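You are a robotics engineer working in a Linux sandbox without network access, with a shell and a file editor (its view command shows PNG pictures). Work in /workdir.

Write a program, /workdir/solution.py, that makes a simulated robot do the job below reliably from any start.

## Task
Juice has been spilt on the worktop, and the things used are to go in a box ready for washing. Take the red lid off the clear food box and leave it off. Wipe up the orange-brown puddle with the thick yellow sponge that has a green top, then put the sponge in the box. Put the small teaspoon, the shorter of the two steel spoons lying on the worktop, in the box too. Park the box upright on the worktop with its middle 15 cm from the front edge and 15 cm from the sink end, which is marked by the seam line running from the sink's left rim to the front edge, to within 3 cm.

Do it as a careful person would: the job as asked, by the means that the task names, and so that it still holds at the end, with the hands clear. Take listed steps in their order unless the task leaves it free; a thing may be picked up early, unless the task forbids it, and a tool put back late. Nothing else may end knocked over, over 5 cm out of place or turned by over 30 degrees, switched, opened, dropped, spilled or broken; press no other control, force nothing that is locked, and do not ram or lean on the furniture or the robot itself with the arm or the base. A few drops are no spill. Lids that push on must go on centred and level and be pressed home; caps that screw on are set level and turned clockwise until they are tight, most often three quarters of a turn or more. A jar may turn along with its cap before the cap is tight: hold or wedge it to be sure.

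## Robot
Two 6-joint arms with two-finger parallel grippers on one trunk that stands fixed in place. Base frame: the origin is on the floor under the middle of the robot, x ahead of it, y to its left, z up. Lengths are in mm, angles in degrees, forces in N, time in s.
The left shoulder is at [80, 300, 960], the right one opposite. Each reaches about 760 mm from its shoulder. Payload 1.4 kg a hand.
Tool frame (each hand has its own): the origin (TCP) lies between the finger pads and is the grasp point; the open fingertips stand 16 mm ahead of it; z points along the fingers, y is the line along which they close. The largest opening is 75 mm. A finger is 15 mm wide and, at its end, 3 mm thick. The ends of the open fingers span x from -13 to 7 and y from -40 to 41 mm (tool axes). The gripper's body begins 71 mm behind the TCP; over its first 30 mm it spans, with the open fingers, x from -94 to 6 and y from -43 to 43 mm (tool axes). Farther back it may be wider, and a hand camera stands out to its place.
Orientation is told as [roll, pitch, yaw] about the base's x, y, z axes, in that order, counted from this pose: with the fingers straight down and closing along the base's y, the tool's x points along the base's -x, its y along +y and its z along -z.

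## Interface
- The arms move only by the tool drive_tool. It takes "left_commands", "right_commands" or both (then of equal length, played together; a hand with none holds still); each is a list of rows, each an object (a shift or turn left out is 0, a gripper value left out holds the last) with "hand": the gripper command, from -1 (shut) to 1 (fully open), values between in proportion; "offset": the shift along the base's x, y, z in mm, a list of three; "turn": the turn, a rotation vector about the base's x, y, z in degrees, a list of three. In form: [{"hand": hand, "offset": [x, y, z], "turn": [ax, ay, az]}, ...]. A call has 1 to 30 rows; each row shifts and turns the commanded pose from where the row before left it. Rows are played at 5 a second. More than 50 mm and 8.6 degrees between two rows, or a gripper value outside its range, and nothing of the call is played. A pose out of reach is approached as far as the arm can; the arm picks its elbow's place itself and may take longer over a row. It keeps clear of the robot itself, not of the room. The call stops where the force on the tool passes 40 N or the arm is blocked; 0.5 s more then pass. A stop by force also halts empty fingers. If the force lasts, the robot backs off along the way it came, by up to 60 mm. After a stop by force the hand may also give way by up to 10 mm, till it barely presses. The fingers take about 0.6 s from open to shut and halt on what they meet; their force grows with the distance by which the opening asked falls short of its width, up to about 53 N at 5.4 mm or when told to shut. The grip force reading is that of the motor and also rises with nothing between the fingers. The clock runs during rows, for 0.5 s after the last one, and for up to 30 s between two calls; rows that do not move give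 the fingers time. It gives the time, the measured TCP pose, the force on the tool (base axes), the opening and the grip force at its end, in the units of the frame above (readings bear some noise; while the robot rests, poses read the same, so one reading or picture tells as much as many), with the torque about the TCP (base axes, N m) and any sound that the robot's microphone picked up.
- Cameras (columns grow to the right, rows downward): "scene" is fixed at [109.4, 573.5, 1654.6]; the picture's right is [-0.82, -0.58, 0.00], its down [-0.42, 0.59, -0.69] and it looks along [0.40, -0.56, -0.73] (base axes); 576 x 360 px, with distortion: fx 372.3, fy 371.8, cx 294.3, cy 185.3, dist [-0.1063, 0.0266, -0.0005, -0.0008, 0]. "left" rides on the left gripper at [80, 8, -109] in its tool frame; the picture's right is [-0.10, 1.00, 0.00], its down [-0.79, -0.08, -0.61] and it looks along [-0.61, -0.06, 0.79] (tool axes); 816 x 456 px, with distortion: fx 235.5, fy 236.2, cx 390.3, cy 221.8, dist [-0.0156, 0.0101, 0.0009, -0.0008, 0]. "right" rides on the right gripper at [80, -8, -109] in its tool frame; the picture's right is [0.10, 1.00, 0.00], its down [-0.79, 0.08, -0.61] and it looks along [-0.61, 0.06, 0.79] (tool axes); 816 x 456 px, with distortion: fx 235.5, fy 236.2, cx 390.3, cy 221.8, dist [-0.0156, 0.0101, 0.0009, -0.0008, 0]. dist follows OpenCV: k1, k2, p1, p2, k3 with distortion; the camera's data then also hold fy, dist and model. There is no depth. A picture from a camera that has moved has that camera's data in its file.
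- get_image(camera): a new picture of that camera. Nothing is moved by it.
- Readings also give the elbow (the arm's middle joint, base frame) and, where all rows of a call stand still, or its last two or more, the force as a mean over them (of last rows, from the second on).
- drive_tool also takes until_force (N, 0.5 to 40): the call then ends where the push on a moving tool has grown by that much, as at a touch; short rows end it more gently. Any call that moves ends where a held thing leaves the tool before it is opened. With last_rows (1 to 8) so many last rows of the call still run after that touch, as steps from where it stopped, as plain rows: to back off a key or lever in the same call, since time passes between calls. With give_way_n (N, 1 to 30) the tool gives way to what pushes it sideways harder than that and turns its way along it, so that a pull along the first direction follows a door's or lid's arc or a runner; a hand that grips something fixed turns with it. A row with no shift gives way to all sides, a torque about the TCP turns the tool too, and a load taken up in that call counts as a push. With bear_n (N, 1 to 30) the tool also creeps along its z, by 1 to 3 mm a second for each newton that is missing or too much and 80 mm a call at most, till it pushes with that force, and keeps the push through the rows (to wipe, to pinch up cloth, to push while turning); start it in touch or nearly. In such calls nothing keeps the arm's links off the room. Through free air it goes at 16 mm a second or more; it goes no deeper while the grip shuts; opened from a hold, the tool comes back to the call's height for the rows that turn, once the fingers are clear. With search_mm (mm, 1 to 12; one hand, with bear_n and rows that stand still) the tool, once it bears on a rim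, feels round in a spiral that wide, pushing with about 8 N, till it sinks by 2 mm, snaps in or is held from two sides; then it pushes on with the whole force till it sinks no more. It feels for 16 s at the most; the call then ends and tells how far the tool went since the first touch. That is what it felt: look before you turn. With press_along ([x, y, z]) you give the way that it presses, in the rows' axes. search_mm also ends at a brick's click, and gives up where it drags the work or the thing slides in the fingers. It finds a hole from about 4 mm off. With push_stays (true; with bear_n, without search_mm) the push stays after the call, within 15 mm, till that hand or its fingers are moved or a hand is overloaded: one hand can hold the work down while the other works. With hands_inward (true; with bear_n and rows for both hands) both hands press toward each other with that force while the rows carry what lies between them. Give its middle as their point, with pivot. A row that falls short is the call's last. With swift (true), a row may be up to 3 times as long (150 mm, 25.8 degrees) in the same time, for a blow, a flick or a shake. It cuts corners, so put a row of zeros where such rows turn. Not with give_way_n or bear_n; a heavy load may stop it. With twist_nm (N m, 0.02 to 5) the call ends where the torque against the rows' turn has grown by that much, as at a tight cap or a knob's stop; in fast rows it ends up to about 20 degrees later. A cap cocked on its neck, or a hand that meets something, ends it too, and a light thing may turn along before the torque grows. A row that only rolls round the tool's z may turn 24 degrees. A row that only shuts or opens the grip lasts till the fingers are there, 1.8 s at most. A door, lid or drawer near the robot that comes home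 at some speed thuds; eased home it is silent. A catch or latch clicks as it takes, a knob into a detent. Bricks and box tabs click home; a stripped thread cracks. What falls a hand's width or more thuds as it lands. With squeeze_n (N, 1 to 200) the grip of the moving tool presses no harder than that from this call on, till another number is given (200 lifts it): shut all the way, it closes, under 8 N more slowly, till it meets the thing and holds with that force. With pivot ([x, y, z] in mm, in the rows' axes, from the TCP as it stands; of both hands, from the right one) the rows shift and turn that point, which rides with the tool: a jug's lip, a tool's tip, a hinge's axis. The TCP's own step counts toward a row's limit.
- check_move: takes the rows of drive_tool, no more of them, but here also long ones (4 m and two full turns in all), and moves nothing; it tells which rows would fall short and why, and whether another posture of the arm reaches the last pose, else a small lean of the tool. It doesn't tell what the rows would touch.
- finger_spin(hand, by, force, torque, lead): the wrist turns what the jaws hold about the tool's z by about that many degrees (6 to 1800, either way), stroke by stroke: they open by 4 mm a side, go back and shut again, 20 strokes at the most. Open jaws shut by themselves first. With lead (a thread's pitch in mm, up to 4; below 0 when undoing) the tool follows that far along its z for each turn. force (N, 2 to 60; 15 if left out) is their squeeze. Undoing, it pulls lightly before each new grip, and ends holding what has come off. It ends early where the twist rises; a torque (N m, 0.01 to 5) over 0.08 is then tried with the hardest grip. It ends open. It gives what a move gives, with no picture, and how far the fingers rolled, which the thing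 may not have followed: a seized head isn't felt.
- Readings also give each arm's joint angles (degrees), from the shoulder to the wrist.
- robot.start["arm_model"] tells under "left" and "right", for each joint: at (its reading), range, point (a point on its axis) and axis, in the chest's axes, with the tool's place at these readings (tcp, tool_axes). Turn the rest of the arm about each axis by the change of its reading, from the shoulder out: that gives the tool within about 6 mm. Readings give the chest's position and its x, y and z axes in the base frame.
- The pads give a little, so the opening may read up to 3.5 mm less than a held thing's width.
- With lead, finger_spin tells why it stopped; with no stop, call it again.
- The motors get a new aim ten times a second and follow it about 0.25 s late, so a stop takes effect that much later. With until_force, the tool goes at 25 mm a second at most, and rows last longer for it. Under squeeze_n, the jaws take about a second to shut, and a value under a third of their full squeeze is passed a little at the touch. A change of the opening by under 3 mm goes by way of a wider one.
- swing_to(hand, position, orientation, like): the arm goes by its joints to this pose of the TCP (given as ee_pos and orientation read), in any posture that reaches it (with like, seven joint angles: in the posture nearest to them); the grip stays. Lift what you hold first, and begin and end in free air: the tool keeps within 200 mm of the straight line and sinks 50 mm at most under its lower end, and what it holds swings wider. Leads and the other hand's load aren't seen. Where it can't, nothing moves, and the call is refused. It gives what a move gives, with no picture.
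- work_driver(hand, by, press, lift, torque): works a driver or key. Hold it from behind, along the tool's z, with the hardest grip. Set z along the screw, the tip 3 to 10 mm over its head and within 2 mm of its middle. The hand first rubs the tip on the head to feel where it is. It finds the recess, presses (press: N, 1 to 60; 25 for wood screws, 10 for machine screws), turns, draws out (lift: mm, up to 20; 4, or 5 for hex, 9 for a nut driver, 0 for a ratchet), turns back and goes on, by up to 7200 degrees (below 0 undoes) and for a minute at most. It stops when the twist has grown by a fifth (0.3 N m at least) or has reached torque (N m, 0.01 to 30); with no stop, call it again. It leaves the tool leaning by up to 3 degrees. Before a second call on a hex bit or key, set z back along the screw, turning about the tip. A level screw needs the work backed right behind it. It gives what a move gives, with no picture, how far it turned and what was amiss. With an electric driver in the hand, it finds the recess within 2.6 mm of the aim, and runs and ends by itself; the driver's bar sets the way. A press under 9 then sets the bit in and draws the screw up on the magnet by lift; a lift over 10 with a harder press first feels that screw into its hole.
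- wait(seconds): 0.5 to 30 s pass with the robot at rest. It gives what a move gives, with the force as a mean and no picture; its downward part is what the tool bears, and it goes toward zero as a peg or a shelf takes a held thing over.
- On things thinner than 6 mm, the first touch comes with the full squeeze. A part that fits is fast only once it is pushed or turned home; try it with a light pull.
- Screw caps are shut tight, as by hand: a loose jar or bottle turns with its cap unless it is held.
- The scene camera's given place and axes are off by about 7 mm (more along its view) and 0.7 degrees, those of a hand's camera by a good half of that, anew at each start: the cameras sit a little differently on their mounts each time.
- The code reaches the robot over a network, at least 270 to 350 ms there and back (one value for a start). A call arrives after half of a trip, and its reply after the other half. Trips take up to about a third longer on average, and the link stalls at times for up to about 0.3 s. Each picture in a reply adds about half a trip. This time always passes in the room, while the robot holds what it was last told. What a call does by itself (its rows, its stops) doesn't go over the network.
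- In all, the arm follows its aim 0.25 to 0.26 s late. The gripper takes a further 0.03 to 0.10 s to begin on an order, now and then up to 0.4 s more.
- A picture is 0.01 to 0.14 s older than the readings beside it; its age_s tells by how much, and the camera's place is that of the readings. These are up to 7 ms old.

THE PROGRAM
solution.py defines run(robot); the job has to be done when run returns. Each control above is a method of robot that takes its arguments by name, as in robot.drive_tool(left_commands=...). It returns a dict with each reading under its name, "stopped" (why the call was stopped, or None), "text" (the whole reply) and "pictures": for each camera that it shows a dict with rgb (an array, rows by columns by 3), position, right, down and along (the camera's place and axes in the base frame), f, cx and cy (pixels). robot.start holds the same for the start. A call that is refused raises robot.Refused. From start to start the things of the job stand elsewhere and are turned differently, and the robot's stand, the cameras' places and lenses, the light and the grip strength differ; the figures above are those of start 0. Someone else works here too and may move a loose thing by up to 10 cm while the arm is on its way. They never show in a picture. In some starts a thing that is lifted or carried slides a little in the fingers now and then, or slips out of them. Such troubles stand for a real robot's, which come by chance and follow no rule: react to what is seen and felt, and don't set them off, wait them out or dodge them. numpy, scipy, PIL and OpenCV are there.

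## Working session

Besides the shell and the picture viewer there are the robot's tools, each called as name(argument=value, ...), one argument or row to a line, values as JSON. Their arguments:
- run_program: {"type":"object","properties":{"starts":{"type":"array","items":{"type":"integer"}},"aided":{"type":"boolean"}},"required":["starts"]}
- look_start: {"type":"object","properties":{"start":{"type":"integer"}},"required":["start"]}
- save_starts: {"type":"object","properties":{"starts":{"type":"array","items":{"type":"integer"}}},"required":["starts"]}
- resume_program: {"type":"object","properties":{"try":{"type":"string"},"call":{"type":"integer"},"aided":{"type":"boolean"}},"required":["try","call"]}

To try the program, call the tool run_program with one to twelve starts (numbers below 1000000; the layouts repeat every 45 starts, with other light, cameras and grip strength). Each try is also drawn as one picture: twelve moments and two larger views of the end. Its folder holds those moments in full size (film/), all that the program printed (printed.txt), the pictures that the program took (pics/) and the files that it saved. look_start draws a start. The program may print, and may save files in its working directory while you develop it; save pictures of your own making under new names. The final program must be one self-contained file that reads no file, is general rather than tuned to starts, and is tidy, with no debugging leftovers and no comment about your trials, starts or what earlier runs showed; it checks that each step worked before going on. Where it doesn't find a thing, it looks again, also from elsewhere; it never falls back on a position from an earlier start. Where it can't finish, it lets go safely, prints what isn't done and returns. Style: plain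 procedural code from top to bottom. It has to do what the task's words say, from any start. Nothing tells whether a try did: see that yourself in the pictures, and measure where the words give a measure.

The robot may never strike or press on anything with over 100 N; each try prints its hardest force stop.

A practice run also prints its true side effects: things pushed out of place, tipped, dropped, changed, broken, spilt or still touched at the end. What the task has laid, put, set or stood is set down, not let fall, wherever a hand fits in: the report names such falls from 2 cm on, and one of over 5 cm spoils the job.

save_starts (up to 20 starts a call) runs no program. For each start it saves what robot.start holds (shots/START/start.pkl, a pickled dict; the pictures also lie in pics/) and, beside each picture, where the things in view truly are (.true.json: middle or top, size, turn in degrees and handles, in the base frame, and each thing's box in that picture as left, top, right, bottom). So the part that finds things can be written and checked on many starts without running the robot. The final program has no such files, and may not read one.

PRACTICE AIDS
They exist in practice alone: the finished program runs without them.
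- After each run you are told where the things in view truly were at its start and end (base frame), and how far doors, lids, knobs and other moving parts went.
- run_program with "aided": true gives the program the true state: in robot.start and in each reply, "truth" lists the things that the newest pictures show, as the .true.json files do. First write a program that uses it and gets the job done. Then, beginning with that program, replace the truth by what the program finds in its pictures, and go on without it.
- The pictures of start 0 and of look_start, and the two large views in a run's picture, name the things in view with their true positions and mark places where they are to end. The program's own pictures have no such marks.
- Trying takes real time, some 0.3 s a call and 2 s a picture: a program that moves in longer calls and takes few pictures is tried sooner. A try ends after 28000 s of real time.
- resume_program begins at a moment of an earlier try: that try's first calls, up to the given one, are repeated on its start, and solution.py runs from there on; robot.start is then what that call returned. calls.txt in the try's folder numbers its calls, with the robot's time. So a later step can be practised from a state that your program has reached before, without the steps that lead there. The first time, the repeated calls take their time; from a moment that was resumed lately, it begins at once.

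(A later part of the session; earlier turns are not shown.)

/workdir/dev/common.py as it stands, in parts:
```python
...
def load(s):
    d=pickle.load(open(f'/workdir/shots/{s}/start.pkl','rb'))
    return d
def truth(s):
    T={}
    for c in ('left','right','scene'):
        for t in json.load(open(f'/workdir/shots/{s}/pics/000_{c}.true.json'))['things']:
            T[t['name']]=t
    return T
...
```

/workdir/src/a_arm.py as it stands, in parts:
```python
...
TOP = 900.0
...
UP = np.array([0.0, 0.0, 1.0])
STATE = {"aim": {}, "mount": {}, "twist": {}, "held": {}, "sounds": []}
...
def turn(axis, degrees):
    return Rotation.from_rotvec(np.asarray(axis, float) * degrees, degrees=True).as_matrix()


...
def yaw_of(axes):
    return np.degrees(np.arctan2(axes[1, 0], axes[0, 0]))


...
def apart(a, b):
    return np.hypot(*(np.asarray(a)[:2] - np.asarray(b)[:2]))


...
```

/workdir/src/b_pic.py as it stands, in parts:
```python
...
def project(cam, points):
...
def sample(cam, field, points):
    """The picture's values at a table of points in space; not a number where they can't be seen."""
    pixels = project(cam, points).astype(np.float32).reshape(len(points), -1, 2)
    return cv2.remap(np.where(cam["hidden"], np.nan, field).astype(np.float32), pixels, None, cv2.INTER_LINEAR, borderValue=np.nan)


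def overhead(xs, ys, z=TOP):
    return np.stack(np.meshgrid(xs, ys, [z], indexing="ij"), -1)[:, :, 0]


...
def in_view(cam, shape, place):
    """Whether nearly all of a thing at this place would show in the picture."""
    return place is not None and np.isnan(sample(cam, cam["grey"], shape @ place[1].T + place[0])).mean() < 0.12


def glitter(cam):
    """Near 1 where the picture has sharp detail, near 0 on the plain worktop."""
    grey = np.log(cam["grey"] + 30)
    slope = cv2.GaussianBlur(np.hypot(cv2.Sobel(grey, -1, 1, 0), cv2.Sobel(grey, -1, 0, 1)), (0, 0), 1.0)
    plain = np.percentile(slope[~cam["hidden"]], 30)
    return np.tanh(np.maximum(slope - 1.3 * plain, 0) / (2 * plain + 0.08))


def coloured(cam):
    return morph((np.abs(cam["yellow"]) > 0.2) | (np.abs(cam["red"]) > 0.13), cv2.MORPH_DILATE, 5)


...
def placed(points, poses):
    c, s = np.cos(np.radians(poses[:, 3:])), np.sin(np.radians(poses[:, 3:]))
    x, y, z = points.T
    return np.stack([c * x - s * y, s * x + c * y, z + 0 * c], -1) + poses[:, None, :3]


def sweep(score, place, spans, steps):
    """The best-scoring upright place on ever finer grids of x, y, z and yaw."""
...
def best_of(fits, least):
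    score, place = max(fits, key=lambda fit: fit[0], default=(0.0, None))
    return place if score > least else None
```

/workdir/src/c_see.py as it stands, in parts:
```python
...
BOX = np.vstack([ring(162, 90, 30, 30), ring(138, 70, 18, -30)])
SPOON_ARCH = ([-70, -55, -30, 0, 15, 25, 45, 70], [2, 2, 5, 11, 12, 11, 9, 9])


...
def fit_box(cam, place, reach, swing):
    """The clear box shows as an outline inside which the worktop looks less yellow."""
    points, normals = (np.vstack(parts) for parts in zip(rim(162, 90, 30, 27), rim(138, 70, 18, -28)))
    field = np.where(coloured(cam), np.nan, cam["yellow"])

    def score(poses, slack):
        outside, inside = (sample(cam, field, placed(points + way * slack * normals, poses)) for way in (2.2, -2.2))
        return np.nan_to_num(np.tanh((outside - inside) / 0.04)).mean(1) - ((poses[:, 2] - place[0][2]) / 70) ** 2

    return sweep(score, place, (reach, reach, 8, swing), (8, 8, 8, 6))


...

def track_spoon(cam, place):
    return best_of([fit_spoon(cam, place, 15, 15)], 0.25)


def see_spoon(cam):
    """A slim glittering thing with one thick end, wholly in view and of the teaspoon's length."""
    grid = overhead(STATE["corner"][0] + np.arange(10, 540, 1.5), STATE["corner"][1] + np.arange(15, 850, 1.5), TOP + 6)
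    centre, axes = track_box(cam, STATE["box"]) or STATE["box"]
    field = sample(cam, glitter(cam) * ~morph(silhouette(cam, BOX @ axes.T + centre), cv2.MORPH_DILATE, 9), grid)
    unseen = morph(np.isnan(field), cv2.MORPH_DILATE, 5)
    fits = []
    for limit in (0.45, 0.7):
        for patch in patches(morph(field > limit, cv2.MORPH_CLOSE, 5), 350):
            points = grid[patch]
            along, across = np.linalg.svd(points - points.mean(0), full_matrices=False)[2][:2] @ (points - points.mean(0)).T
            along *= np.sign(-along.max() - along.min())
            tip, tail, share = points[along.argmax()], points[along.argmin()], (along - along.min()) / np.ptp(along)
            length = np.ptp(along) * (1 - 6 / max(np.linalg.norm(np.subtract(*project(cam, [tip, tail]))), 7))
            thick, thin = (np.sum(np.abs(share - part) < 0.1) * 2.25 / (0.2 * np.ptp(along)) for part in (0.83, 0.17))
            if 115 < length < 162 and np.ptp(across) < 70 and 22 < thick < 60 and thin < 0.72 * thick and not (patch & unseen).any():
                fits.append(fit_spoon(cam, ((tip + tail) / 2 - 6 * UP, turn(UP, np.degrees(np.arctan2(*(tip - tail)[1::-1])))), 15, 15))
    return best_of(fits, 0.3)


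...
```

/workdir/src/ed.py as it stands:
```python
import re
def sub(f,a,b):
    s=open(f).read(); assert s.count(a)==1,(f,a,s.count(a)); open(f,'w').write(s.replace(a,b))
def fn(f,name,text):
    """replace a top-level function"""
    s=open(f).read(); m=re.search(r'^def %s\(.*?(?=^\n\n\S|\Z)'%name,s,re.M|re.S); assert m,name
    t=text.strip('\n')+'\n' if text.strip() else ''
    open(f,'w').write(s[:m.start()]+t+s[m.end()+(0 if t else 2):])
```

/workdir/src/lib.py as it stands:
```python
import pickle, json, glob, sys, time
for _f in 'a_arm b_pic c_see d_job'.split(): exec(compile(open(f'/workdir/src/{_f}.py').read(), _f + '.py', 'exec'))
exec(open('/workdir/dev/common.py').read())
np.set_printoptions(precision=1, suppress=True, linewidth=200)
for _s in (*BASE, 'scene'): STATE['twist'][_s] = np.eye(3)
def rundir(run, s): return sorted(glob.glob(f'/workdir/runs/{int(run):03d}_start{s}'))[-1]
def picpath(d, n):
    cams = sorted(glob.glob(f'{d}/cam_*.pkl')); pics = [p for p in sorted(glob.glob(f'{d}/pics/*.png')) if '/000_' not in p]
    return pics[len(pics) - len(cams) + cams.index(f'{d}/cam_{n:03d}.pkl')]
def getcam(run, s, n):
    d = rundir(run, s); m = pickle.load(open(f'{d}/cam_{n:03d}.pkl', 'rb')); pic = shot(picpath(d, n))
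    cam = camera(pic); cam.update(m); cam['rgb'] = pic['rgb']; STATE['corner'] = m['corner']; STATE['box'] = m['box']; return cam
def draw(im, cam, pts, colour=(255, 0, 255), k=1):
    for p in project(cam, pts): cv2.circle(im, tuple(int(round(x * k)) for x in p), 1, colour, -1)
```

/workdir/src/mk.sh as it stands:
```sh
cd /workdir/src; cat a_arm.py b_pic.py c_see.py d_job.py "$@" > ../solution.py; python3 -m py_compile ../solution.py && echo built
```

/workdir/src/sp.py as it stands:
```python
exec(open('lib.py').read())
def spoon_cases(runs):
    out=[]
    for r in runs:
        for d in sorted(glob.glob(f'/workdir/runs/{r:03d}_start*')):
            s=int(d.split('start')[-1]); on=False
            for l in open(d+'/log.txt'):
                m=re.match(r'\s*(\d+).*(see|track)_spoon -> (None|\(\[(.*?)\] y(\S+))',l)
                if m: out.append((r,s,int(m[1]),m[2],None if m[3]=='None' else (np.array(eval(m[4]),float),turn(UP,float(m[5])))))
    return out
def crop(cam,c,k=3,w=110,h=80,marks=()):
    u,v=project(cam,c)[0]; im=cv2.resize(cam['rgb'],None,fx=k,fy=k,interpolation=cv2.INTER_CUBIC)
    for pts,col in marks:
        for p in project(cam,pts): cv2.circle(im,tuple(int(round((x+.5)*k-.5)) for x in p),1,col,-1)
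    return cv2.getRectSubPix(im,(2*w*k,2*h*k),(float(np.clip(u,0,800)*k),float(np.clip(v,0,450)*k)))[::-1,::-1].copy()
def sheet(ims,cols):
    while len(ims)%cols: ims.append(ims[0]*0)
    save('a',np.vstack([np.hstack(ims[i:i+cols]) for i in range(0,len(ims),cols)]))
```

View /workdir/v/a.png

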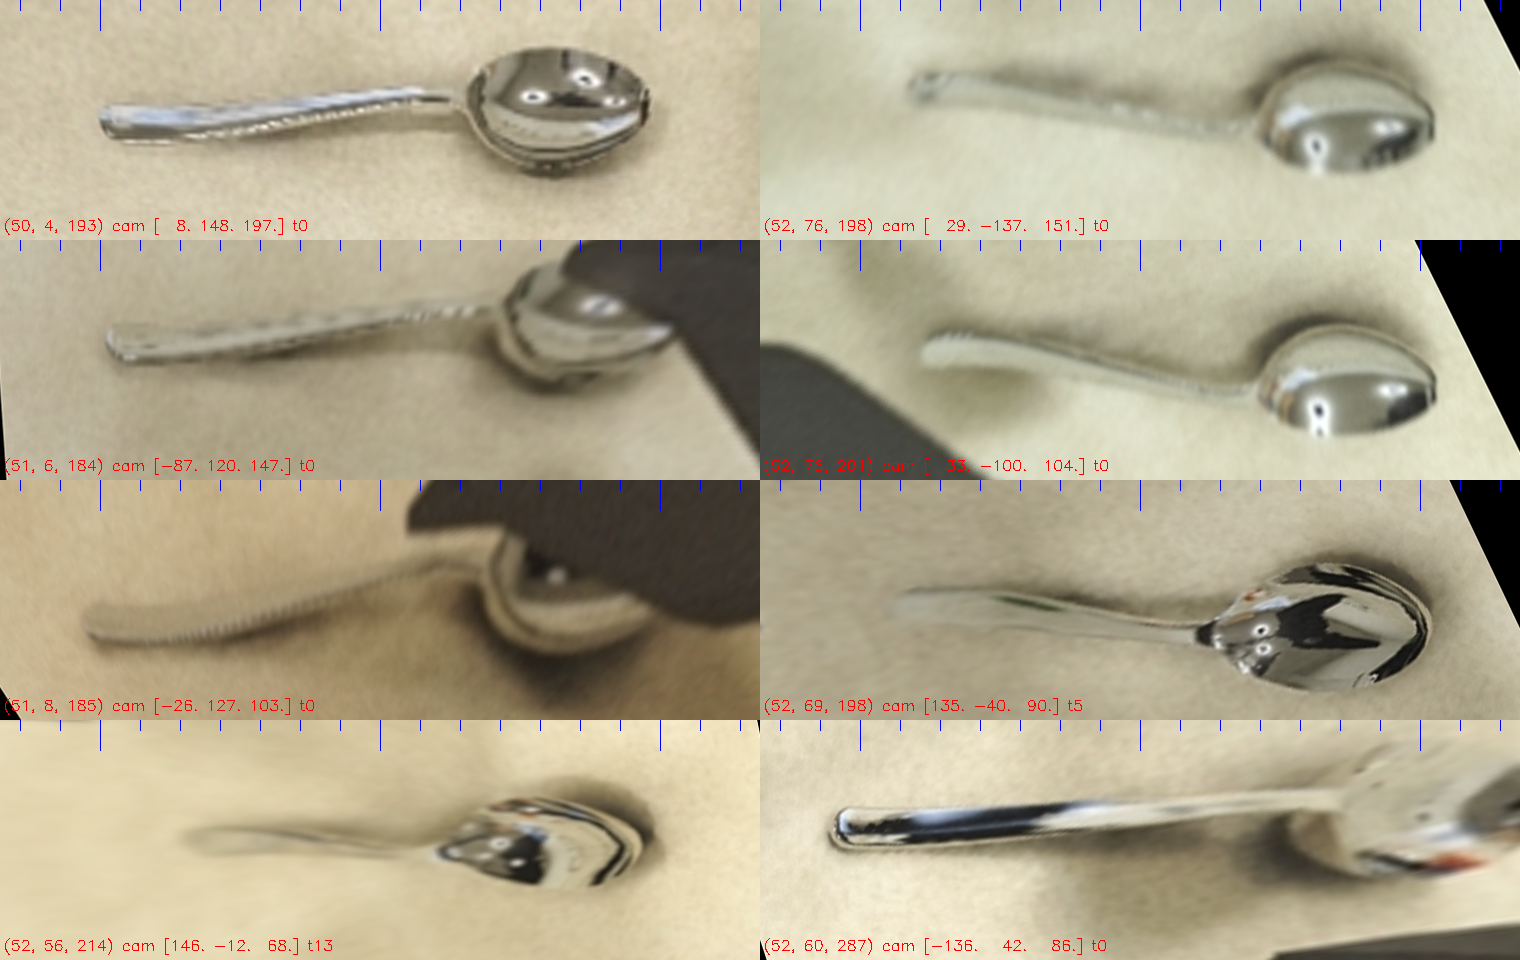

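```bash
cd /workdir/src; cat > t14.py <<'E'
exec(open('sp.py').read())
C=spoon_cases([50,51,52,53]); D=[]
for r,s,n,k,p in C:
    d=rundir(r,s); m=pickle.load(open(d+f'/cam_{n:03d}.pkl','rb')); T=m['truth'].get('teaspoon')
    if m['name']!='left': continue
    L=open(d+'/log.txt').read().split('\n'); zc=None
    if not T:
        for q in sorted(glob.glob(d+'/cam_*.pkl'),key=lambda q:abs(int(q[-7:-4])-n-.1))[:6]:
            t=pickle.load(open(q,'rb'))['truth'].get('teaspoon')
            if t and p is not None and apart(t['centre'],p[0])<30: T=t; break
    if not T: continue
    for l in L:
        g=re.match(r'\s*(\d+).*grip left 0 -> (\S+) f\S+ at \[(.*)\]',l)
        if g and 0<int(g[1])-n<=6 and float(g[2])>0.6 and k=='track': zc=eval(g[3])[2]-16
    D.append((r,s,n,k,p,T,zc))
pickle.dump(D,open('/tmp/spoon.pkl','wb')); print(len(D),sum(d[6] is not None for d in D),sum(d[4] is None for d in D))
E
python3 t14.py; cat > t15.py <<'E'
exec(open('sp.py').read())
D=pickle.load(open('/tmp/spoon.pkl','rb'))
old_fit=fit_spoon
exec(open('/tmp/newfit.py').read())
rng=np.random.default_rng(0); R=[]; ims=[]
for r,s,n,k,p,T,zc in D:
    if p is None or (k=='see' and n%3) or (s==76 and n>215): continue
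    cam=getcam(r,s,n); c=np.array(T['centre']); ray=p[0]+[0,0,7]-cam['t']
    seed=cam['t']+ray*(911-cam['t'][2])/ray[2]-[0,0,7]+np.r_[rng.normal(0,5,2),0]
    t0=time.time(); sc,q=fit_spoon(cam,(seed,turn(UP,T['yaw']+rng.normal(0,4))),15,15); dt=time.time()-t0
    dy=lambda a:(yaw_of(a[1])-T['yaw']+180)%360-180
    R.append((dy(p),dy(q),p[0][2],q[0][2],np.nan if zc is None else zc,sc,dt,k=='see'))
    if abs(dy(q))>5 or (zc and abs(q[0][2]-zc)>8) or sc<LOW:
        im=crop(cam,q[0],2,95,75,[(SPOON[::2]@q[1].T+q[0],(255,0,255))]); cv2.putText(im,f'{r} {s} {n} dy{dy(q):.0f} z{q[0][2]:.0f}/{zc} s{sc:.2f}',(3,14),0,.5,(255,0,0),1); ims.append(im)
R=np.array(R); print(len(R),len(ims),'time',R[:,6].mean())
for nm,i in (('old',0),('new',1)):
    e=(R[:,2+i]-R[:,4]); e=e[~np.isnan(e)]
    print(nm,'yaw',np.percentile(abs(R[:,i]),[50,80,95]),'z-contact mean %.1f sd %.1f'%(e.mean(),e.std()),'z',np.percentile(R[:,2+i],[5,50,95]))
print('score',np.percentile(R[:,5],[1,5,25,50,95]).round(2).tolist())
if ims: sheet(ims[:12],4)
E
cat > /tmp/newfit.py <<'E'
LOW=0.2
_x=np.linspace(-68,22,16); _a=np.radians(np.linspace(-165,165,20))
_side=np.c_[_x,np.interp(_x,[-70,-40,22],[4.6,4.6,2.3]),np.interp(_x,[-70,-55,-30,0,15,25],[2.5,2.5,5.5,11,12,11])]
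SPOON=np.vstack([_side*[1,-1,1],np.c_[47+23*np.cos(_a),14.5*np.sin(_a),10+0*_a],_side[::-1],[[-70,2.5,2.5],[-70,0,2.5],[-70,-2.5,2.5]]])
def sweep2(cam,score, place, spans, steps):
    poses, steps = np.array([[*place[0], yaw_of(place[1])]]), np.array(steps, float)
    ways=np.eye(4); ways[2,:3]=(cam['t']-place[0])/(cam['t']-place[0])[2]
    for slack in (3.0, 2.0, 1.3, 1.0, 1.0):
        grid = np.stack(np.meshgrid(*[np.arange(-(span // step), span // step + 1) * step for span, step in zip(spans, steps)]), -1)
        poses = (poses[:, None] + grid.reshape(-1, 4)@ways).reshape(-1, 4)
        scores = np.concatenate([score(part, slack) for part in np.array_split(poses, 1 + len(poses) // 5000)])
        poses = poses[np.argsort(-scores)[:12]]
        spans = steps = steps / 1.8
    return scores.max(), (poses[0, :3], turn(UP, poses[0, 3]))
def fit_spoon(cam, place, reach, swing):
    grey=np.log(cam['grey']+30); scale=cam["K"][0, 0] / np.linalg.norm(cam["t"] - place[0])
    slope=cv2.Sobel(grey,-1,1,0)+1j*cv2.Sobel(grey,-1,0,1)
    grain=slope**2/(np.abs(slope)**2+(2.5*np.median(np.abs(slope[~cam['hidden']])))**2)
    def score(poses,slack):
        points=placed(SPOON,poses)
        way=np.gradient((project(cam,points)@[1,1j]).reshape(len(poses),-1),axis=1)**2
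        a,b=(sample(cam,cv2.GaussianBlur(part,(0,0),0.6*slack*scale),points) for part in (grain.real,grain.imag))
        return np.nan_to_num(-(a*way.real+b*way.imag)/np.abs(way),nan=0.15).mean(1)-((poses[:, 2] - place[0][2]) / 70) ** 2
    return sweep2(cam,score,place,(reach,reach,12,swing),(3,3,6,3))
E
python3 t15.py
```

```text
217 23 54
113 11 time 0.11800240204397557
old yaw [ 2.  5. 10.] z-contact mean 5.5 sd 3.5 z [900. 906. 915.]
new yaw [1.2 3.1 5.2] z-contact mean -3.7 sd 7.1 z [891.2 899.7 909.6]
score [0.32, 0.37, 0.47, 0.52, 0.66]
```

View /workdir/v/a.png

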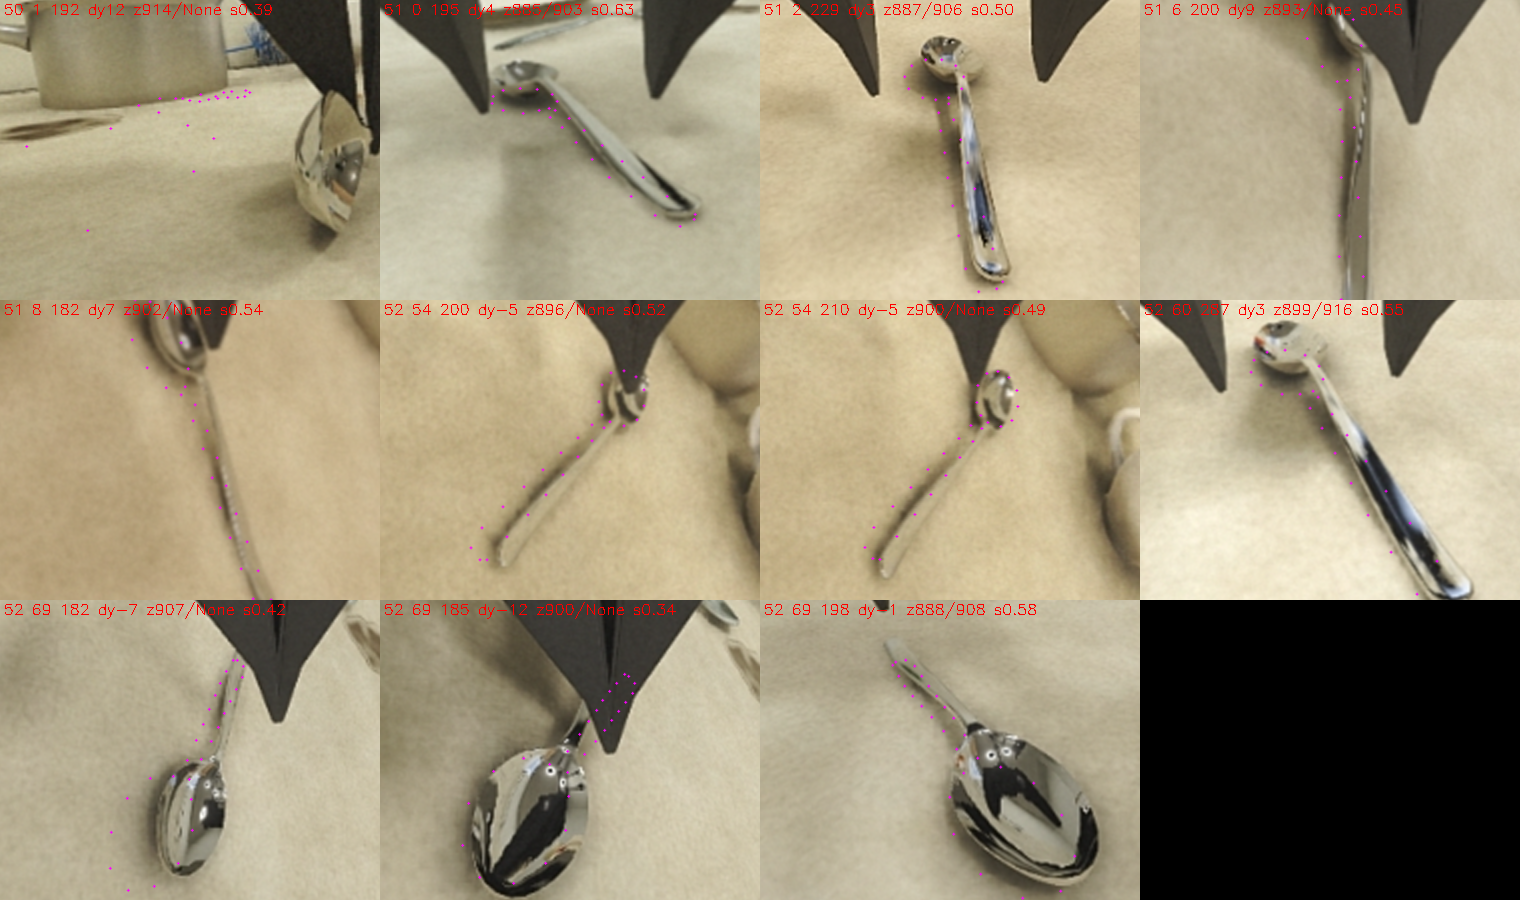

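```bash
cd /workdir/src; python3 - <<'E'
s=open('/tmp/newfit.py').read()
s=s.replace("    slope=cv2.Sobel","    grey=grey-cv2.GaussianBlur(grey,(0,0),HP)\n    slope=cv2.Sobel").replace("(2.5*np.median","(NZ*np.median").replace("0.6*slack*scale","BL*slack*scale")
s="import os\nHP,NZ,BL=eval(os.environ['P'])\n"+s.replace("LOW=0.2","LOW=0.15")
open('/tmp/newfit.py','w').write(s)
E
for p in 1.5,2.5,0.6 2.5,3,0.6 1.5,4,0.4 ; do echo $p; P=$p python3 t15.py | grep -v old; done
```

```text
1.5,2.5,0.6
113 9 time 0.11745731598508041
new yaw [1.1 2.1 4.8] z-contact mean -3.0 sd 3.3 z [892.  900.1 911. ]
score [0.25, 0.3, 0.41, 0.46, 0.58]
2.5,3,0.6
113 10 time 0.10985146792589036
new yaw [1.  2.5 5.8] z-contact mean -3.0 sd 3.7 z [891.  899.9 908.9]
score [0.27, 0.31, 0.4, 0.45, 0.56]
1.5,4,0.4
113 7 time 0.10959183642294555
new yaw [1.  2.3 4.5] z-contact mean -3.2 sd 3.9 z [891.8 899.3 908.2]
score [0.23, 0.28, 0.39, 0.44, 0.55]
```

View /workdir/v/a.png

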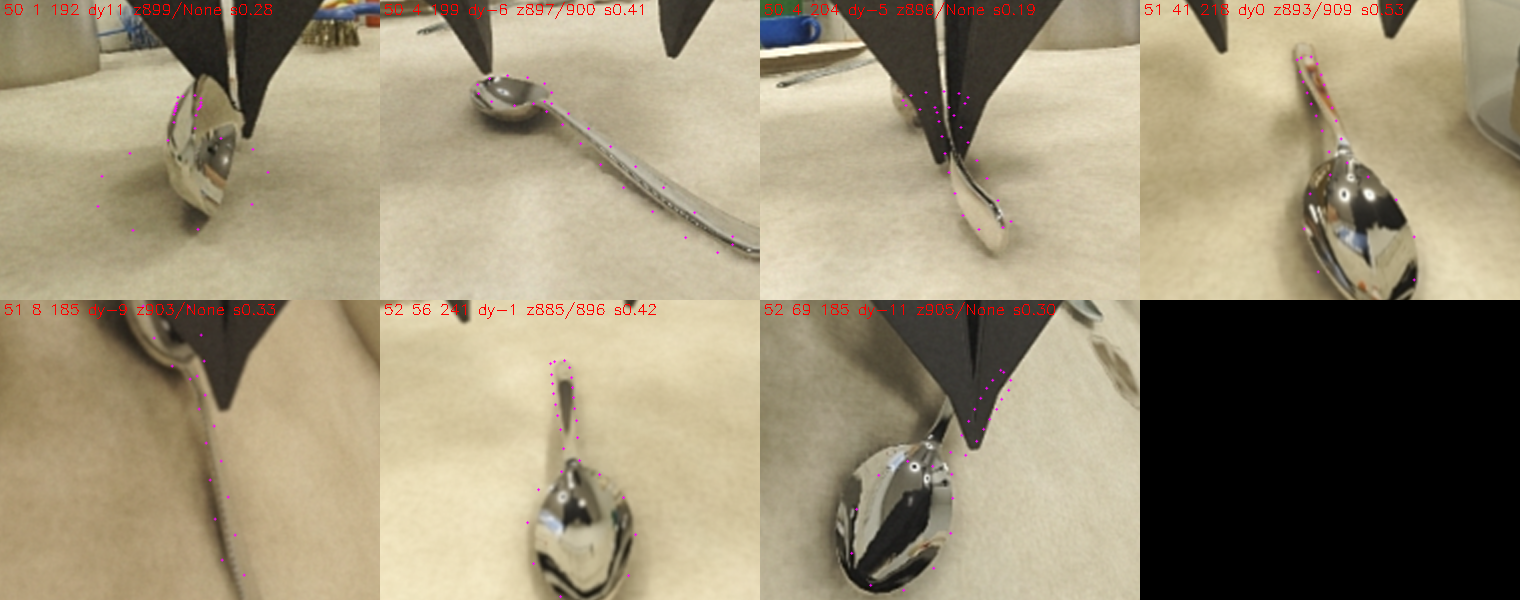

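```bash
cd /workdir/src; cp c_see.py /tmp/c_old.py; python3 - <<'E'
from ed import *
fn('b_pic.py','sweep','''def sweep(cam, score, place, spans, steps):
    """The best-scoring upright place on ever finer grids of x, y, z (along the line of sight) and yaw."""
    poses, steps, ways = np.array([[*place[0], yaw_of(place[1])]]), np.array(steps, float), np.eye(4)
    ways[2, :3] = (cam["t"] - place[0]) / max(cam["t"][2] - place[0][2], 50)
    for slack in (3.0, 2.0, 1.3, 1.0, 1.0):
        grid = np.meshgrid(*[np.arange(-(span // step), span // step + 1) * step for span, step in zip(spans, steps)])
        poses = (poses[:, None] + np.stack(grid, -1).reshape(-1, 4) @ ways).reshape(-1, 4)
        scores = np.concatenate([score(part, slack) for part in np.array_split(poses, 1 + len(poses) // 5000)])
        poses = poses[np.argsort(-scores)[:12]]
        spans = steps = steps / 1.8
    return scores.max(), (poses[0, :3], turn(UP, poses[0, 3]))
''')
sub('c_see.py','return sweep(score, place, (reach, reach, 8, swing)','return sweep(cam, score, place, (reach, reach, 8, swing)')
sub('c_see.py','SPOON_ARCH = ([-70, -55, -30, 0, 15, 25, 45, 70], [2, 2, 5, 11, 12, 11, 9, 9])\n','BOWL = np.array([47.0, 0, 0])\n')
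fn('c_see.py','fit_spoon','''def spoon_outline():
    """Points round the teaspoon, counted from its bowl, and where a longer spoon's handle would go on; with their weights."""
    x, angle = np.linspace(-68, 22, 16), np.radians(np.linspace(-165, 165, 20))
    side = np.c_[x, np.interp(x, [-40, 22], [4.6, 2.3]), np.interp(x, [-55, -30, 0, 15, 25], [2.5, 5.5, 11, 12, 11])] - BOWL
    bowl = np.c_[23 * np.cos(angle), 14.5 * np.sin(angle), np.full(20, 10)]
    end = [[-117, y, 2.5] for y in (3, 0, -3)]
    beyond = [[x, y, 2.5] for y, way in ((-5, 1), (5, -1)) for x in (-127, -135, -143, -151)[::way]]
    weights = np.r_[np.full(55, 1 / 55), 0, -0.1, -0.1, 0, 0, -0.1, -0.1, 0]
    return np.vstack([side * [1, -1, 1], bowl, side[::-1], end, beyond]), weights


def fit_spoon(cam, bowl, reach, swing):
    """Lay the teaspoon's outline along sharp edges. Its x axis points to its bowl; its middle is told on the worktop."""
    outline, weights = spoon_outline()
    grey, scale = np.log(cam["grey"] + 30), cam["K"][0, 0] / np.linalg.norm(cam["t"] - bowl[0])
    grey -= cv2.GaussianBlur(grey, (0, 0), 1.5)
    slope = cv2.Sobel(grey, -1, 1, 0) + 1j * cv2.Sobel(grey, -1, 0, 1)
    grain = slope ** 2 / (np.abs(slope) ** 2 + 10 * np.median(np.abs(slope[~cam["hidden"]])) ** 2)

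    def score(poses, slack):
        points = placed(outline, poses)
        way = np.gradient((project(cam, points) @ [1, 1j]).reshape(len(poses), -1), axis=1) ** 2
        real, imag = (sample(cam, cv2.GaussianBlur(part, (0, 0), 0.5 * slack * scale), points) for part in (grain.real, grain.imag))
        along = np.nan_to_num(-(real * way.real + imag * way.imag) / (np.abs(way) + 1e-9), nan=0.15)
        return np.where(weights < 0, np.maximum(along, 0), along) @ weights - ((poses[:, 2] - bowl[0][2]) / 70) ** 2

    best, (p, axes) = sweep(cam, score, bowl, (reach, reach, 12, swing), (3, 3, 6, 3))
    return best, (p - axes @ BOWL, axes)
''')
fn('c_see.py','track_spoon','''def track_spoon(cam, place):
    return best_of([fit_spoon(cam, (place[0] + place[1] @ BOWL, place[1]), 15, 12)], 0.22)
''')
fn('c_see.py','see_spoon','''def see_spoon(cam):
    """Try every small glittering spot on the worktop as the teaspoon's bowl."""
    grid = overhead(STATE["corner"][0] + np.arange(10, 540, 3), STATE["corner"][1] + np.arange(15, 850, 3), TOP + 8)
    field = np.nan_to_num(sample(cam, glitter(cam) * ~coloured(cam), grid))
    spots = cv2.GaussianBlur(field, (0, 0), 3) - cv2.GaussianBlur(field, (0, 0), 10)
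    peaks = (spots == cv2.dilate(spots, np.ones((11, 11)))) & (spots > 0.15)
    fits = [fit_spoon(cam, (p - 8 * UP, np.eye(3)), 6, 180) for p in grid[peaks][np.argsort(-spots[peaks])[:10]]]
    STATE['fits'] = fits
    return best_of([fit for fit in fits if in_view(cam, spoon_outline()[0] + BOWL, fit[1])], 0.3)
''')
E
cat > t16.py <<'E'
exec(open('sp.py').read())
D=pickle.load(open('/tmp/spoon.pkl','rb')); R=[]; ims=[]
for i,(r,s,n,k,p,T,zc) in enumerate(D):
    if k!='see' or (s==76 and n>215) or i%int(sys.argv[1]): continue
    cam=getcam(r,s,n); t0=time.time(); q=see_spoon(cam); dt=time.time()-t0
    ok=lambda f: apart(f[1][0],T['centre'])<35 and abs((yaw_of(f[1][1])-T['yaw']+180)%360-180)<12
    F=[f for f in STATE['fits'] if in_view(cam, spoon_outline()[0] + BOWL, f[1])]
    good=max([f[0] for f in F if ok(f)],default=0); bad=max([f for f in F if not ok(f)],key=lambda f:f[0],default=(0,None))
    R.append((good,bad[0],dt,p is not None))
    if good<0.3 or bad[0]>0.27:
        c=np.array(T['centre'],float) if good<0.3 else bad[1][0]
        im=crop(cam,c,1,190,125,[((spoon_outline()[0]+BOWL)[::3]@bad[1][1].T+bad[1][0],(255,0,255))] if bad[1] else []); cv2.putText(im,f'{r} {s} {n} g{good:.2f} b{bad[0]:.2f} old{p is not None}',(3,14),0,.5,(255,0,0),1); ims.append(im)
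R=np.array(R); print(len(R),len(ims),'time',R[:,2].mean(),'old found',R[:,3].sum(),'new',(R[:,0]>0.3).sum())
print('good',np.sort(R[:,0]).round(2).tolist()); print('bad',np.sort(R[:,1]).round(2).tolist()[-25:])
if ims: sheet(ims[:16],4)
E
python3 t16.py 1
```

```text
100 100 time 2.379815583229065 old found 48.0 new 65
good [0.0, 0.0, 0.0, 0.0, 0.0, 0.0, 0.0, 0.0, 0.0, 0.0, 0.0, 0.0, 0.21, 0.23, 0.23, 0.24, 0.24, 0.24, 0.24, 0.25, 0.25, 0.26, 0.26, 0.26, 0.27, 0.27, 0.27, 0.27, 0.28, 0.29, 0.29, 0.29, 0.29, 0.3, 0.3, 0.3, 0.3, 0.3, 0.31, 0.31, 0.32, 0.32, 0.32, 0.33, 0.34, 0.34, 0.34, 0.35, 0.35, 0.35, 0.36, 0.36, 0.37, 0.37, 0.38, 0.38, 0.4, 0.4, 0.4, 0.4, 0.41, 0.41, 0.41, 0.42, 0.42, 0.43, 0.43, 0.45, 0.45, 0.47, 0.48, 0.48, 0.49, 0.49, 0.49, 0.5, 0.5, 0.5, 0.51, 0.51, 0.51, 0.51, 0.52, 0.53, 0.53, 0.53, 0.55, 0.55, 0.55, 0.56, 0.57, 0.57, 0.57, 0.57, 0.59, 0.59, 0.6, 0.62, 0.63, 0.63]
bad [0.68, 0.68, 0.68, 0.68, 0.68, 0.68, 0.69, 0.69, 0.69, 0.69, 0.69, 0.7, 0.7, 0.71, 0.71, 0.71, 0.71, 0.71, 0.72, 0.72, 0.72, 0.73, 0.73, 0.73, 0.73]
```

View /workdir/v/a.png

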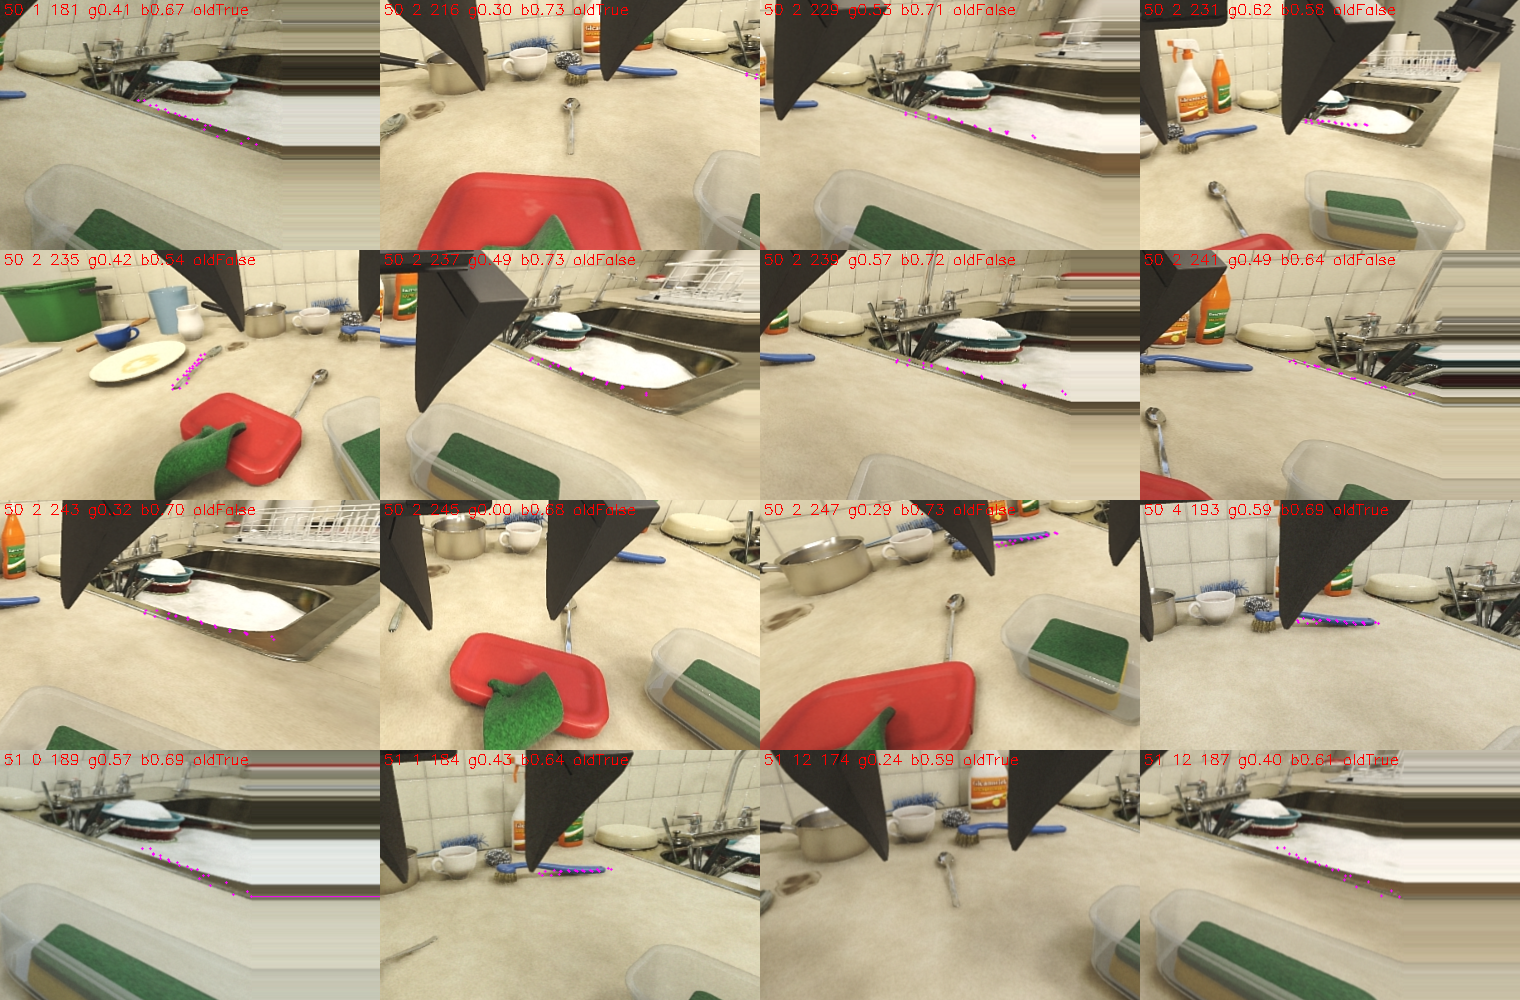

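```bash
cd /workdir/src; python3 - <<'E'
from ed import *
fn('c_see.py','spoon_outline','''def spoon_outline():
    """Points round the teaspoon, whose x axis points to its bowl, counted from the worktop under its middle."""
    x, angle = np.linspace(-68, 22, 16), np.radians(np.linspace(-165, 165, 20))
    side = np.c_[x, np.interp(x, [-40, 22], [4.6, 2.3]), np.interp(x, [-55, -30, 0, 15, 25], [2.5, 5.5, 11, 12, 11])]
    bowl = BOWL + np.c_[23 * np.cos(angle), 14.5 * np.sin(angle), np.full(20, 10)]
    return np.vstack([side * [1, -1, 1], bowl, side[::-1], [[-70, y, 2.5] for y in (3, 0, -3)]])
''')
fn('c_see.py','fit_spoon','''def fit_spoon(cam, bowl, reach, swing):
    """The teaspoon has sharp edges and a glittering bowl, with plain worktop beside it and beyond its ends."""
    outline, detail = spoon_outline() - BOWL, glitter(cam)
    oval = outline[16:36:2]
    beside = np.vstack([outline[:14:2] - [0, 13, 0], outline[38:52:2] + [0, 13, 0], oval[1:-1] * [1.6, 2.1, 0.5]])
    beyond = np.array([[x, y, 3] for x in (-128, -138, -148) for y in (-3, 3)])
    grey, scale = np.log(cam["grey"] + 30), cam["K"][0, 0] / np.linalg.norm(cam["t"] - bowl[0])
    grey -= cv2.GaussianBlur(grey, (0, 0), 1.5)
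    slope = cv2.Sobel(grey, -1, 1, 0) + 1j * cv2.Sobel(grey, -1, 0, 1)
    grain = slope ** 2 / (np.abs(slope) ** 2 + 10 * np.median(np.abs(slope[~cam["hidden"]])) ** 2)

    def score(poses, slack):
        points = placed(outline, poses)
        way = np.gradient((project(cam, points) @ [1, 1j]).reshape(len(poses), -1), axis=1) ** 2
        real, imag = (sample(cam, cv2.GaussianBlur(part, (0, 0), 0.5 * slack * scale), points) for part in (grain.real, grain.imag))
        edges = np.nan_to_num(-(real * way.real + imag * way.imag) / (np.abs(way) + 1e-9), nan=0.15).mean(1)
        spots = [np.nan_to_num(sample(cam, detail, placed(part, poses)), nan=0.3).mean(1) for part in (oval * [0.7, 0.7, 1], beside, beyond)]
        STATE['f'] = edges, spots
        return edges + np.dot([0.3, -0.7, -0.4], spots) - ((poses[:, 2] - bowl[0][2]) / 70) ** 2

    best, (p, axes) = sweep(cam, score, bowl, (reach, reach, 12, swing), (3, 3, 6, 3))
    score(np.array([[*p, yaw_of(axes)]]), 1); STATE.setdefault('F', []).append(np.r_[STATE['f'][0], np.ravel(STATE['f'][1])])
    return best, (p - axes @ BOWL, axes)
''')
sub('c_see.py','in_view(cam, spoon_outline()[0] + BOWL, fit[1])','in_view(cam, spoon_outline(), fit[1])')
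E
cat > t16.py <<'E'
exec(open('sp.py').read())
D=pickle.load(open('/tmp/spoon.pkl','rb')); R=[]; ims=[]; ALL=[]; TH=float(sys.argv[2])
for i,(r,s,n,k,p,T,zc) in enumerate(D):
    if k!='see' or (s==76 and n>215) or i%int(sys.argv[1]) or (r,s)==(50,2): continue
    cam=getcam(r,s,n); t0=time.time(); STATE['F']=[]; q=see_spoon(cam); dt=time.time()-t0
    ok=lambda f: apart(f[1][0],T['centre'])<35 and abs((yaw_of(f[1][1])-T['yaw']+180)%360-180)<12
    F=[(*f,x) for f,x in zip(STATE['fits'],STATE['F']+[0]*20) if in_view(cam, spoon_outline(), f[1])]
    good=max([f[0] for f in F if ok(f)],default=0); bad=max([f for f in F if not ok(f)],key=lambda f:f[0],default=(0,None))
    ALL+=[(r,s,n,ok(f),f[0],f[1],f[2],T,STATE['corner']) for f in F]
    R.append((good,bad[0],dt,p is not None))
    if good<TH or bad[0]>TH-.05:
        c=np.array(T['centre'],float) if good<TH else bad[1][0]
        im=crop(cam,c,2,95,55,[(spoon_outline()[::3]@bad[1][1].T+bad[1][0],(255,0,255))] if bad[1] else []); cv2.putText(im,f'{r} {s} {n} g{good:.2f} b{bad[0]:.2f} old{p is not None}',(3,14),0,.5,(255,0,0),1); ims.append(im)
pickle.dump(ALL,open('/tmp/all.pkl','wb'))
R=np.array(R); print(len(R),len(ims),'time',R[:,2].mean(),'old found',R[:,3].sum(),'new',(R[:,0]>TH).sum())
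print('good',np.sort(R[:,0]).round(2).tolist()); print('bad',np.sort(R[:,1]).round(2).tolist()[-25:])
if ims: sheet(ims[::1+len(ims)//17][:16],4)
E
python3 t16.py 1 0.35
```

```text
90 90 time 2.5329438739352756 old found 47.0 new 72
good [0.0, 0.0, 0.0, 0.0, 0.0, 0.0, 0.0, 0.0, 0.0, 0.0, 0.0, 0.0, 0.0, 0.0, 0.0, 0.0, 0.34, 0.34, 0.35, 0.35, 0.37, 0.37, 0.37, 0.38, 0.38, 0.39, 0.41, 0.41, 0.41, 0.41, 0.42, 0.43, 0.44, 0.45, 0.45, 0.45, 0.45, 0.45, 0.47, 0.47, 0.47, 0.47, 0.47, 0.48, 0.48, 0.48, 0.48, 0.49, 0.49, 0.5, 0.51, 0.51, 0.52, 0.53, 0.54, 0.55, 0.56, 0.56, 0.56, 0.57, 0.59, 0.6, 0.61, 0.63, 0.63, 0.64, 0.65, 0.65, 0.66, 0.67, 0.68, 0.68, 0.68, 0.69, 0.7, 0.7, 0.7, 0.7, 0.71, 0.72, 0.72, 0.74, 0.74, 0.77, 0.78, 0.79, 0.81, 0.81, 0.83, 0.83]
bad [0.53, 0.53, 0.53, 0.53, 0.54, 0.54, 0.54, 0.54, 0.55, 0.55, 0.55, 0.55, 0.56, 0.57, 0.58, 0.58, 0.58, 0.59, 0.59, 0.6, 0.61, 0.64, 0.64, 0.65, 0.67]
```

View /workdir/v/a.png

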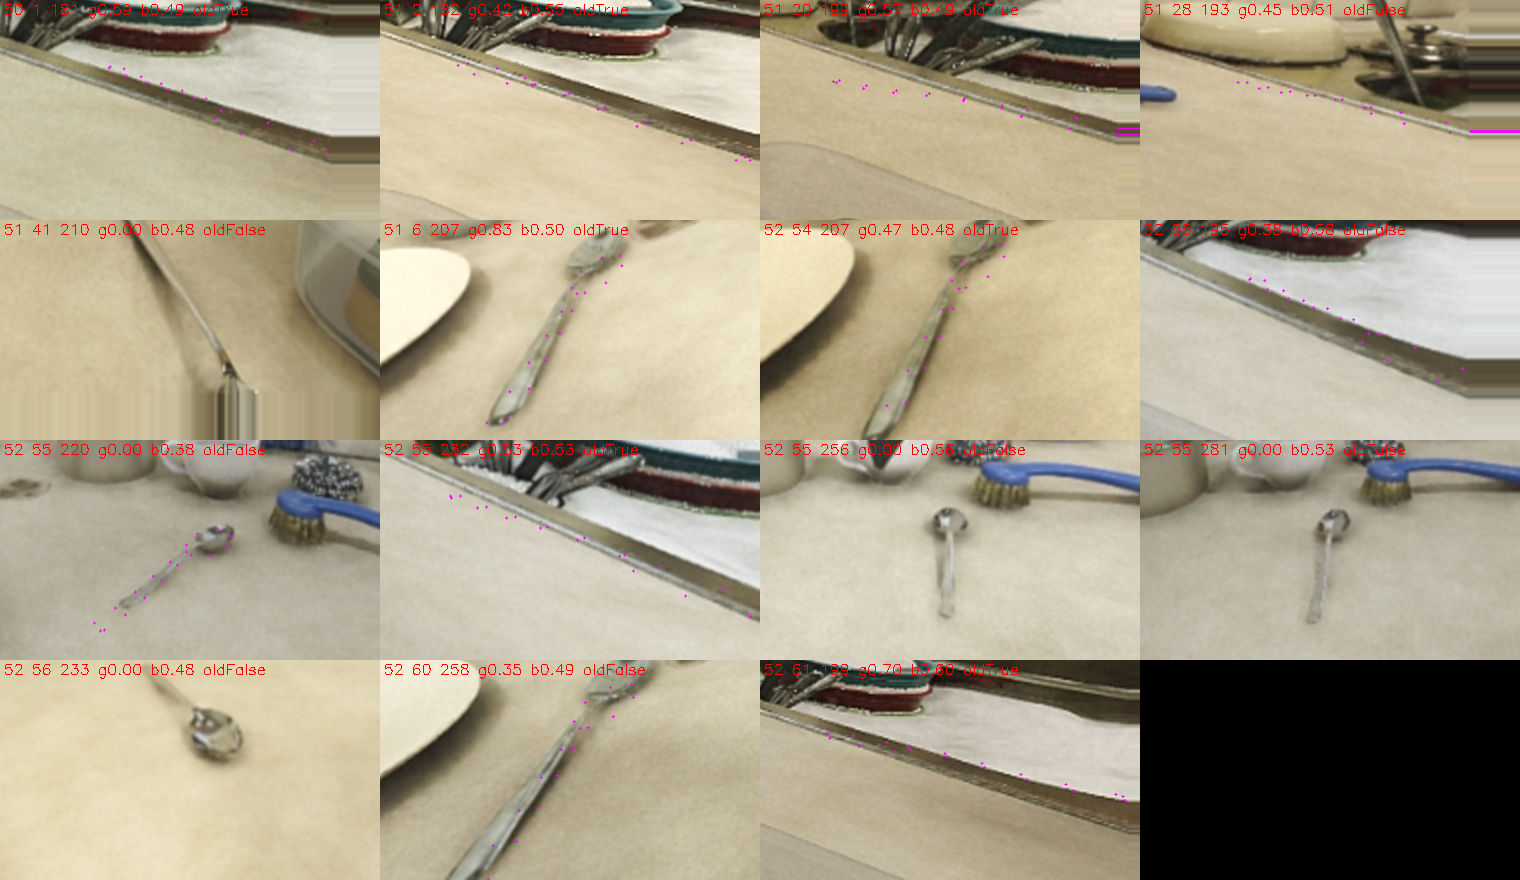

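```bash
cd /workdir/src; cat > t17.py <<'E'
exec(open('sp.py').read())
ALL=pickle.load(open('/tmp/all.pkl','rb')); G={}
for r,s,n,ok,sc,pl,f,T,corner in ALL:
    m=pickle.load(open(rundir(r,s)+f'/cam_{n:03d}.pkl','rb')); v=m['t']-pl[0]; el=np.degrees(np.arcsin(v[2]/np.linalg.norm(v)))
    rel=pl[0]-corner
    k='tea' if ok else 'teaoff' if apart(pl[0],T['centre'])<90 else 'long' if apart(rel,[371,712])<90 else 'sink' if rel[1]<70 else 'brush' if rel[0]>440 else 'other'
    if sc>0.3: G.setdefault(k,[]).append([sc,*f,pl[0][2]-900,el,np.linalg.norm(v)])
np.set_printoptions(precision=2)
print('score edge bowl beside beyond z el dist')
for k,v in G.items(): print(k,len(v)); print(np.percentile(v,[5,50,95],axis=0))
import subprocess
for s in range(45):
    T=truth(s)
    if 'plain spoon' in T: print(T['plain spoon']); break
E
python3 t17.py
```

```text
score edge bowl beside beyond z el dist
tea 80
[[  0.37   0.24   0.93   0.06   0.    -3.8   31.47 285.38]
 [  0.53   0.4    0.98   0.17   0.03   4.    36.57 362.4 ]
 [  0.79   0.6    1.     0.31   0.1   14.43  46.18 445.08]]
teaoff 48
[[  0.31   0.1    0.77   0.04   0.    -9.61  31.08 309.56]
 [  0.35   0.22   0.95   0.14   0.02  -1.62  35.65 374.61]
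 [  0.47   0.41   0.99   0.32   0.09   9.33  45.64 474.41]]
other 94
[[  0.3    0.18   0.77   0.14   0.    -3.99  19.24 344.46]
 [  0.34   0.27   1.     0.28   0.     1.84  23.1  540.01]
 [  0.45   0.47   1.     0.52   0.06   7.74  47.33 655.12]]
long 76
[[  0.31   0.17   0.87   0.1    0.    -6.54  25.5  354.56]
 [  0.42   0.35   0.95   0.22   0.06   1.43  32.45 396.32]
 [  0.51   0.46   0.99   0.36   0.3   10.64  36.63 510.65]]
sink 130
[[  0.33   0.29   0.86   0.23   0.    -7.59  16.01 516.49]
 [  0.46   0.51   0.96   0.4    0.03   0.45  19.84 613.12]
 [  0.59   0.72   1.     0.63   0.3    9.22  25.86 764.77]]
brush 64
[[  0.3    0.19   0.94   0.23   0.    -3.71  18.28 508.24]
 [  0.34   0.35   0.99   0.43   0.01   1.89  21.69 571.41]
 [  0.42   0.63   1.     0.75   0.09   8.18  27.07 668.76]]
{'name': 'plain spoon', 'centre': [656.0, 392.0, 905.0], 'size': [182.0, 36.0, 12.0], 'yaw': -2.0, 'tilt': 1, 'foot_top_z': [896.0, 913.0], 'box': [239, 101, 288, 129]}
```

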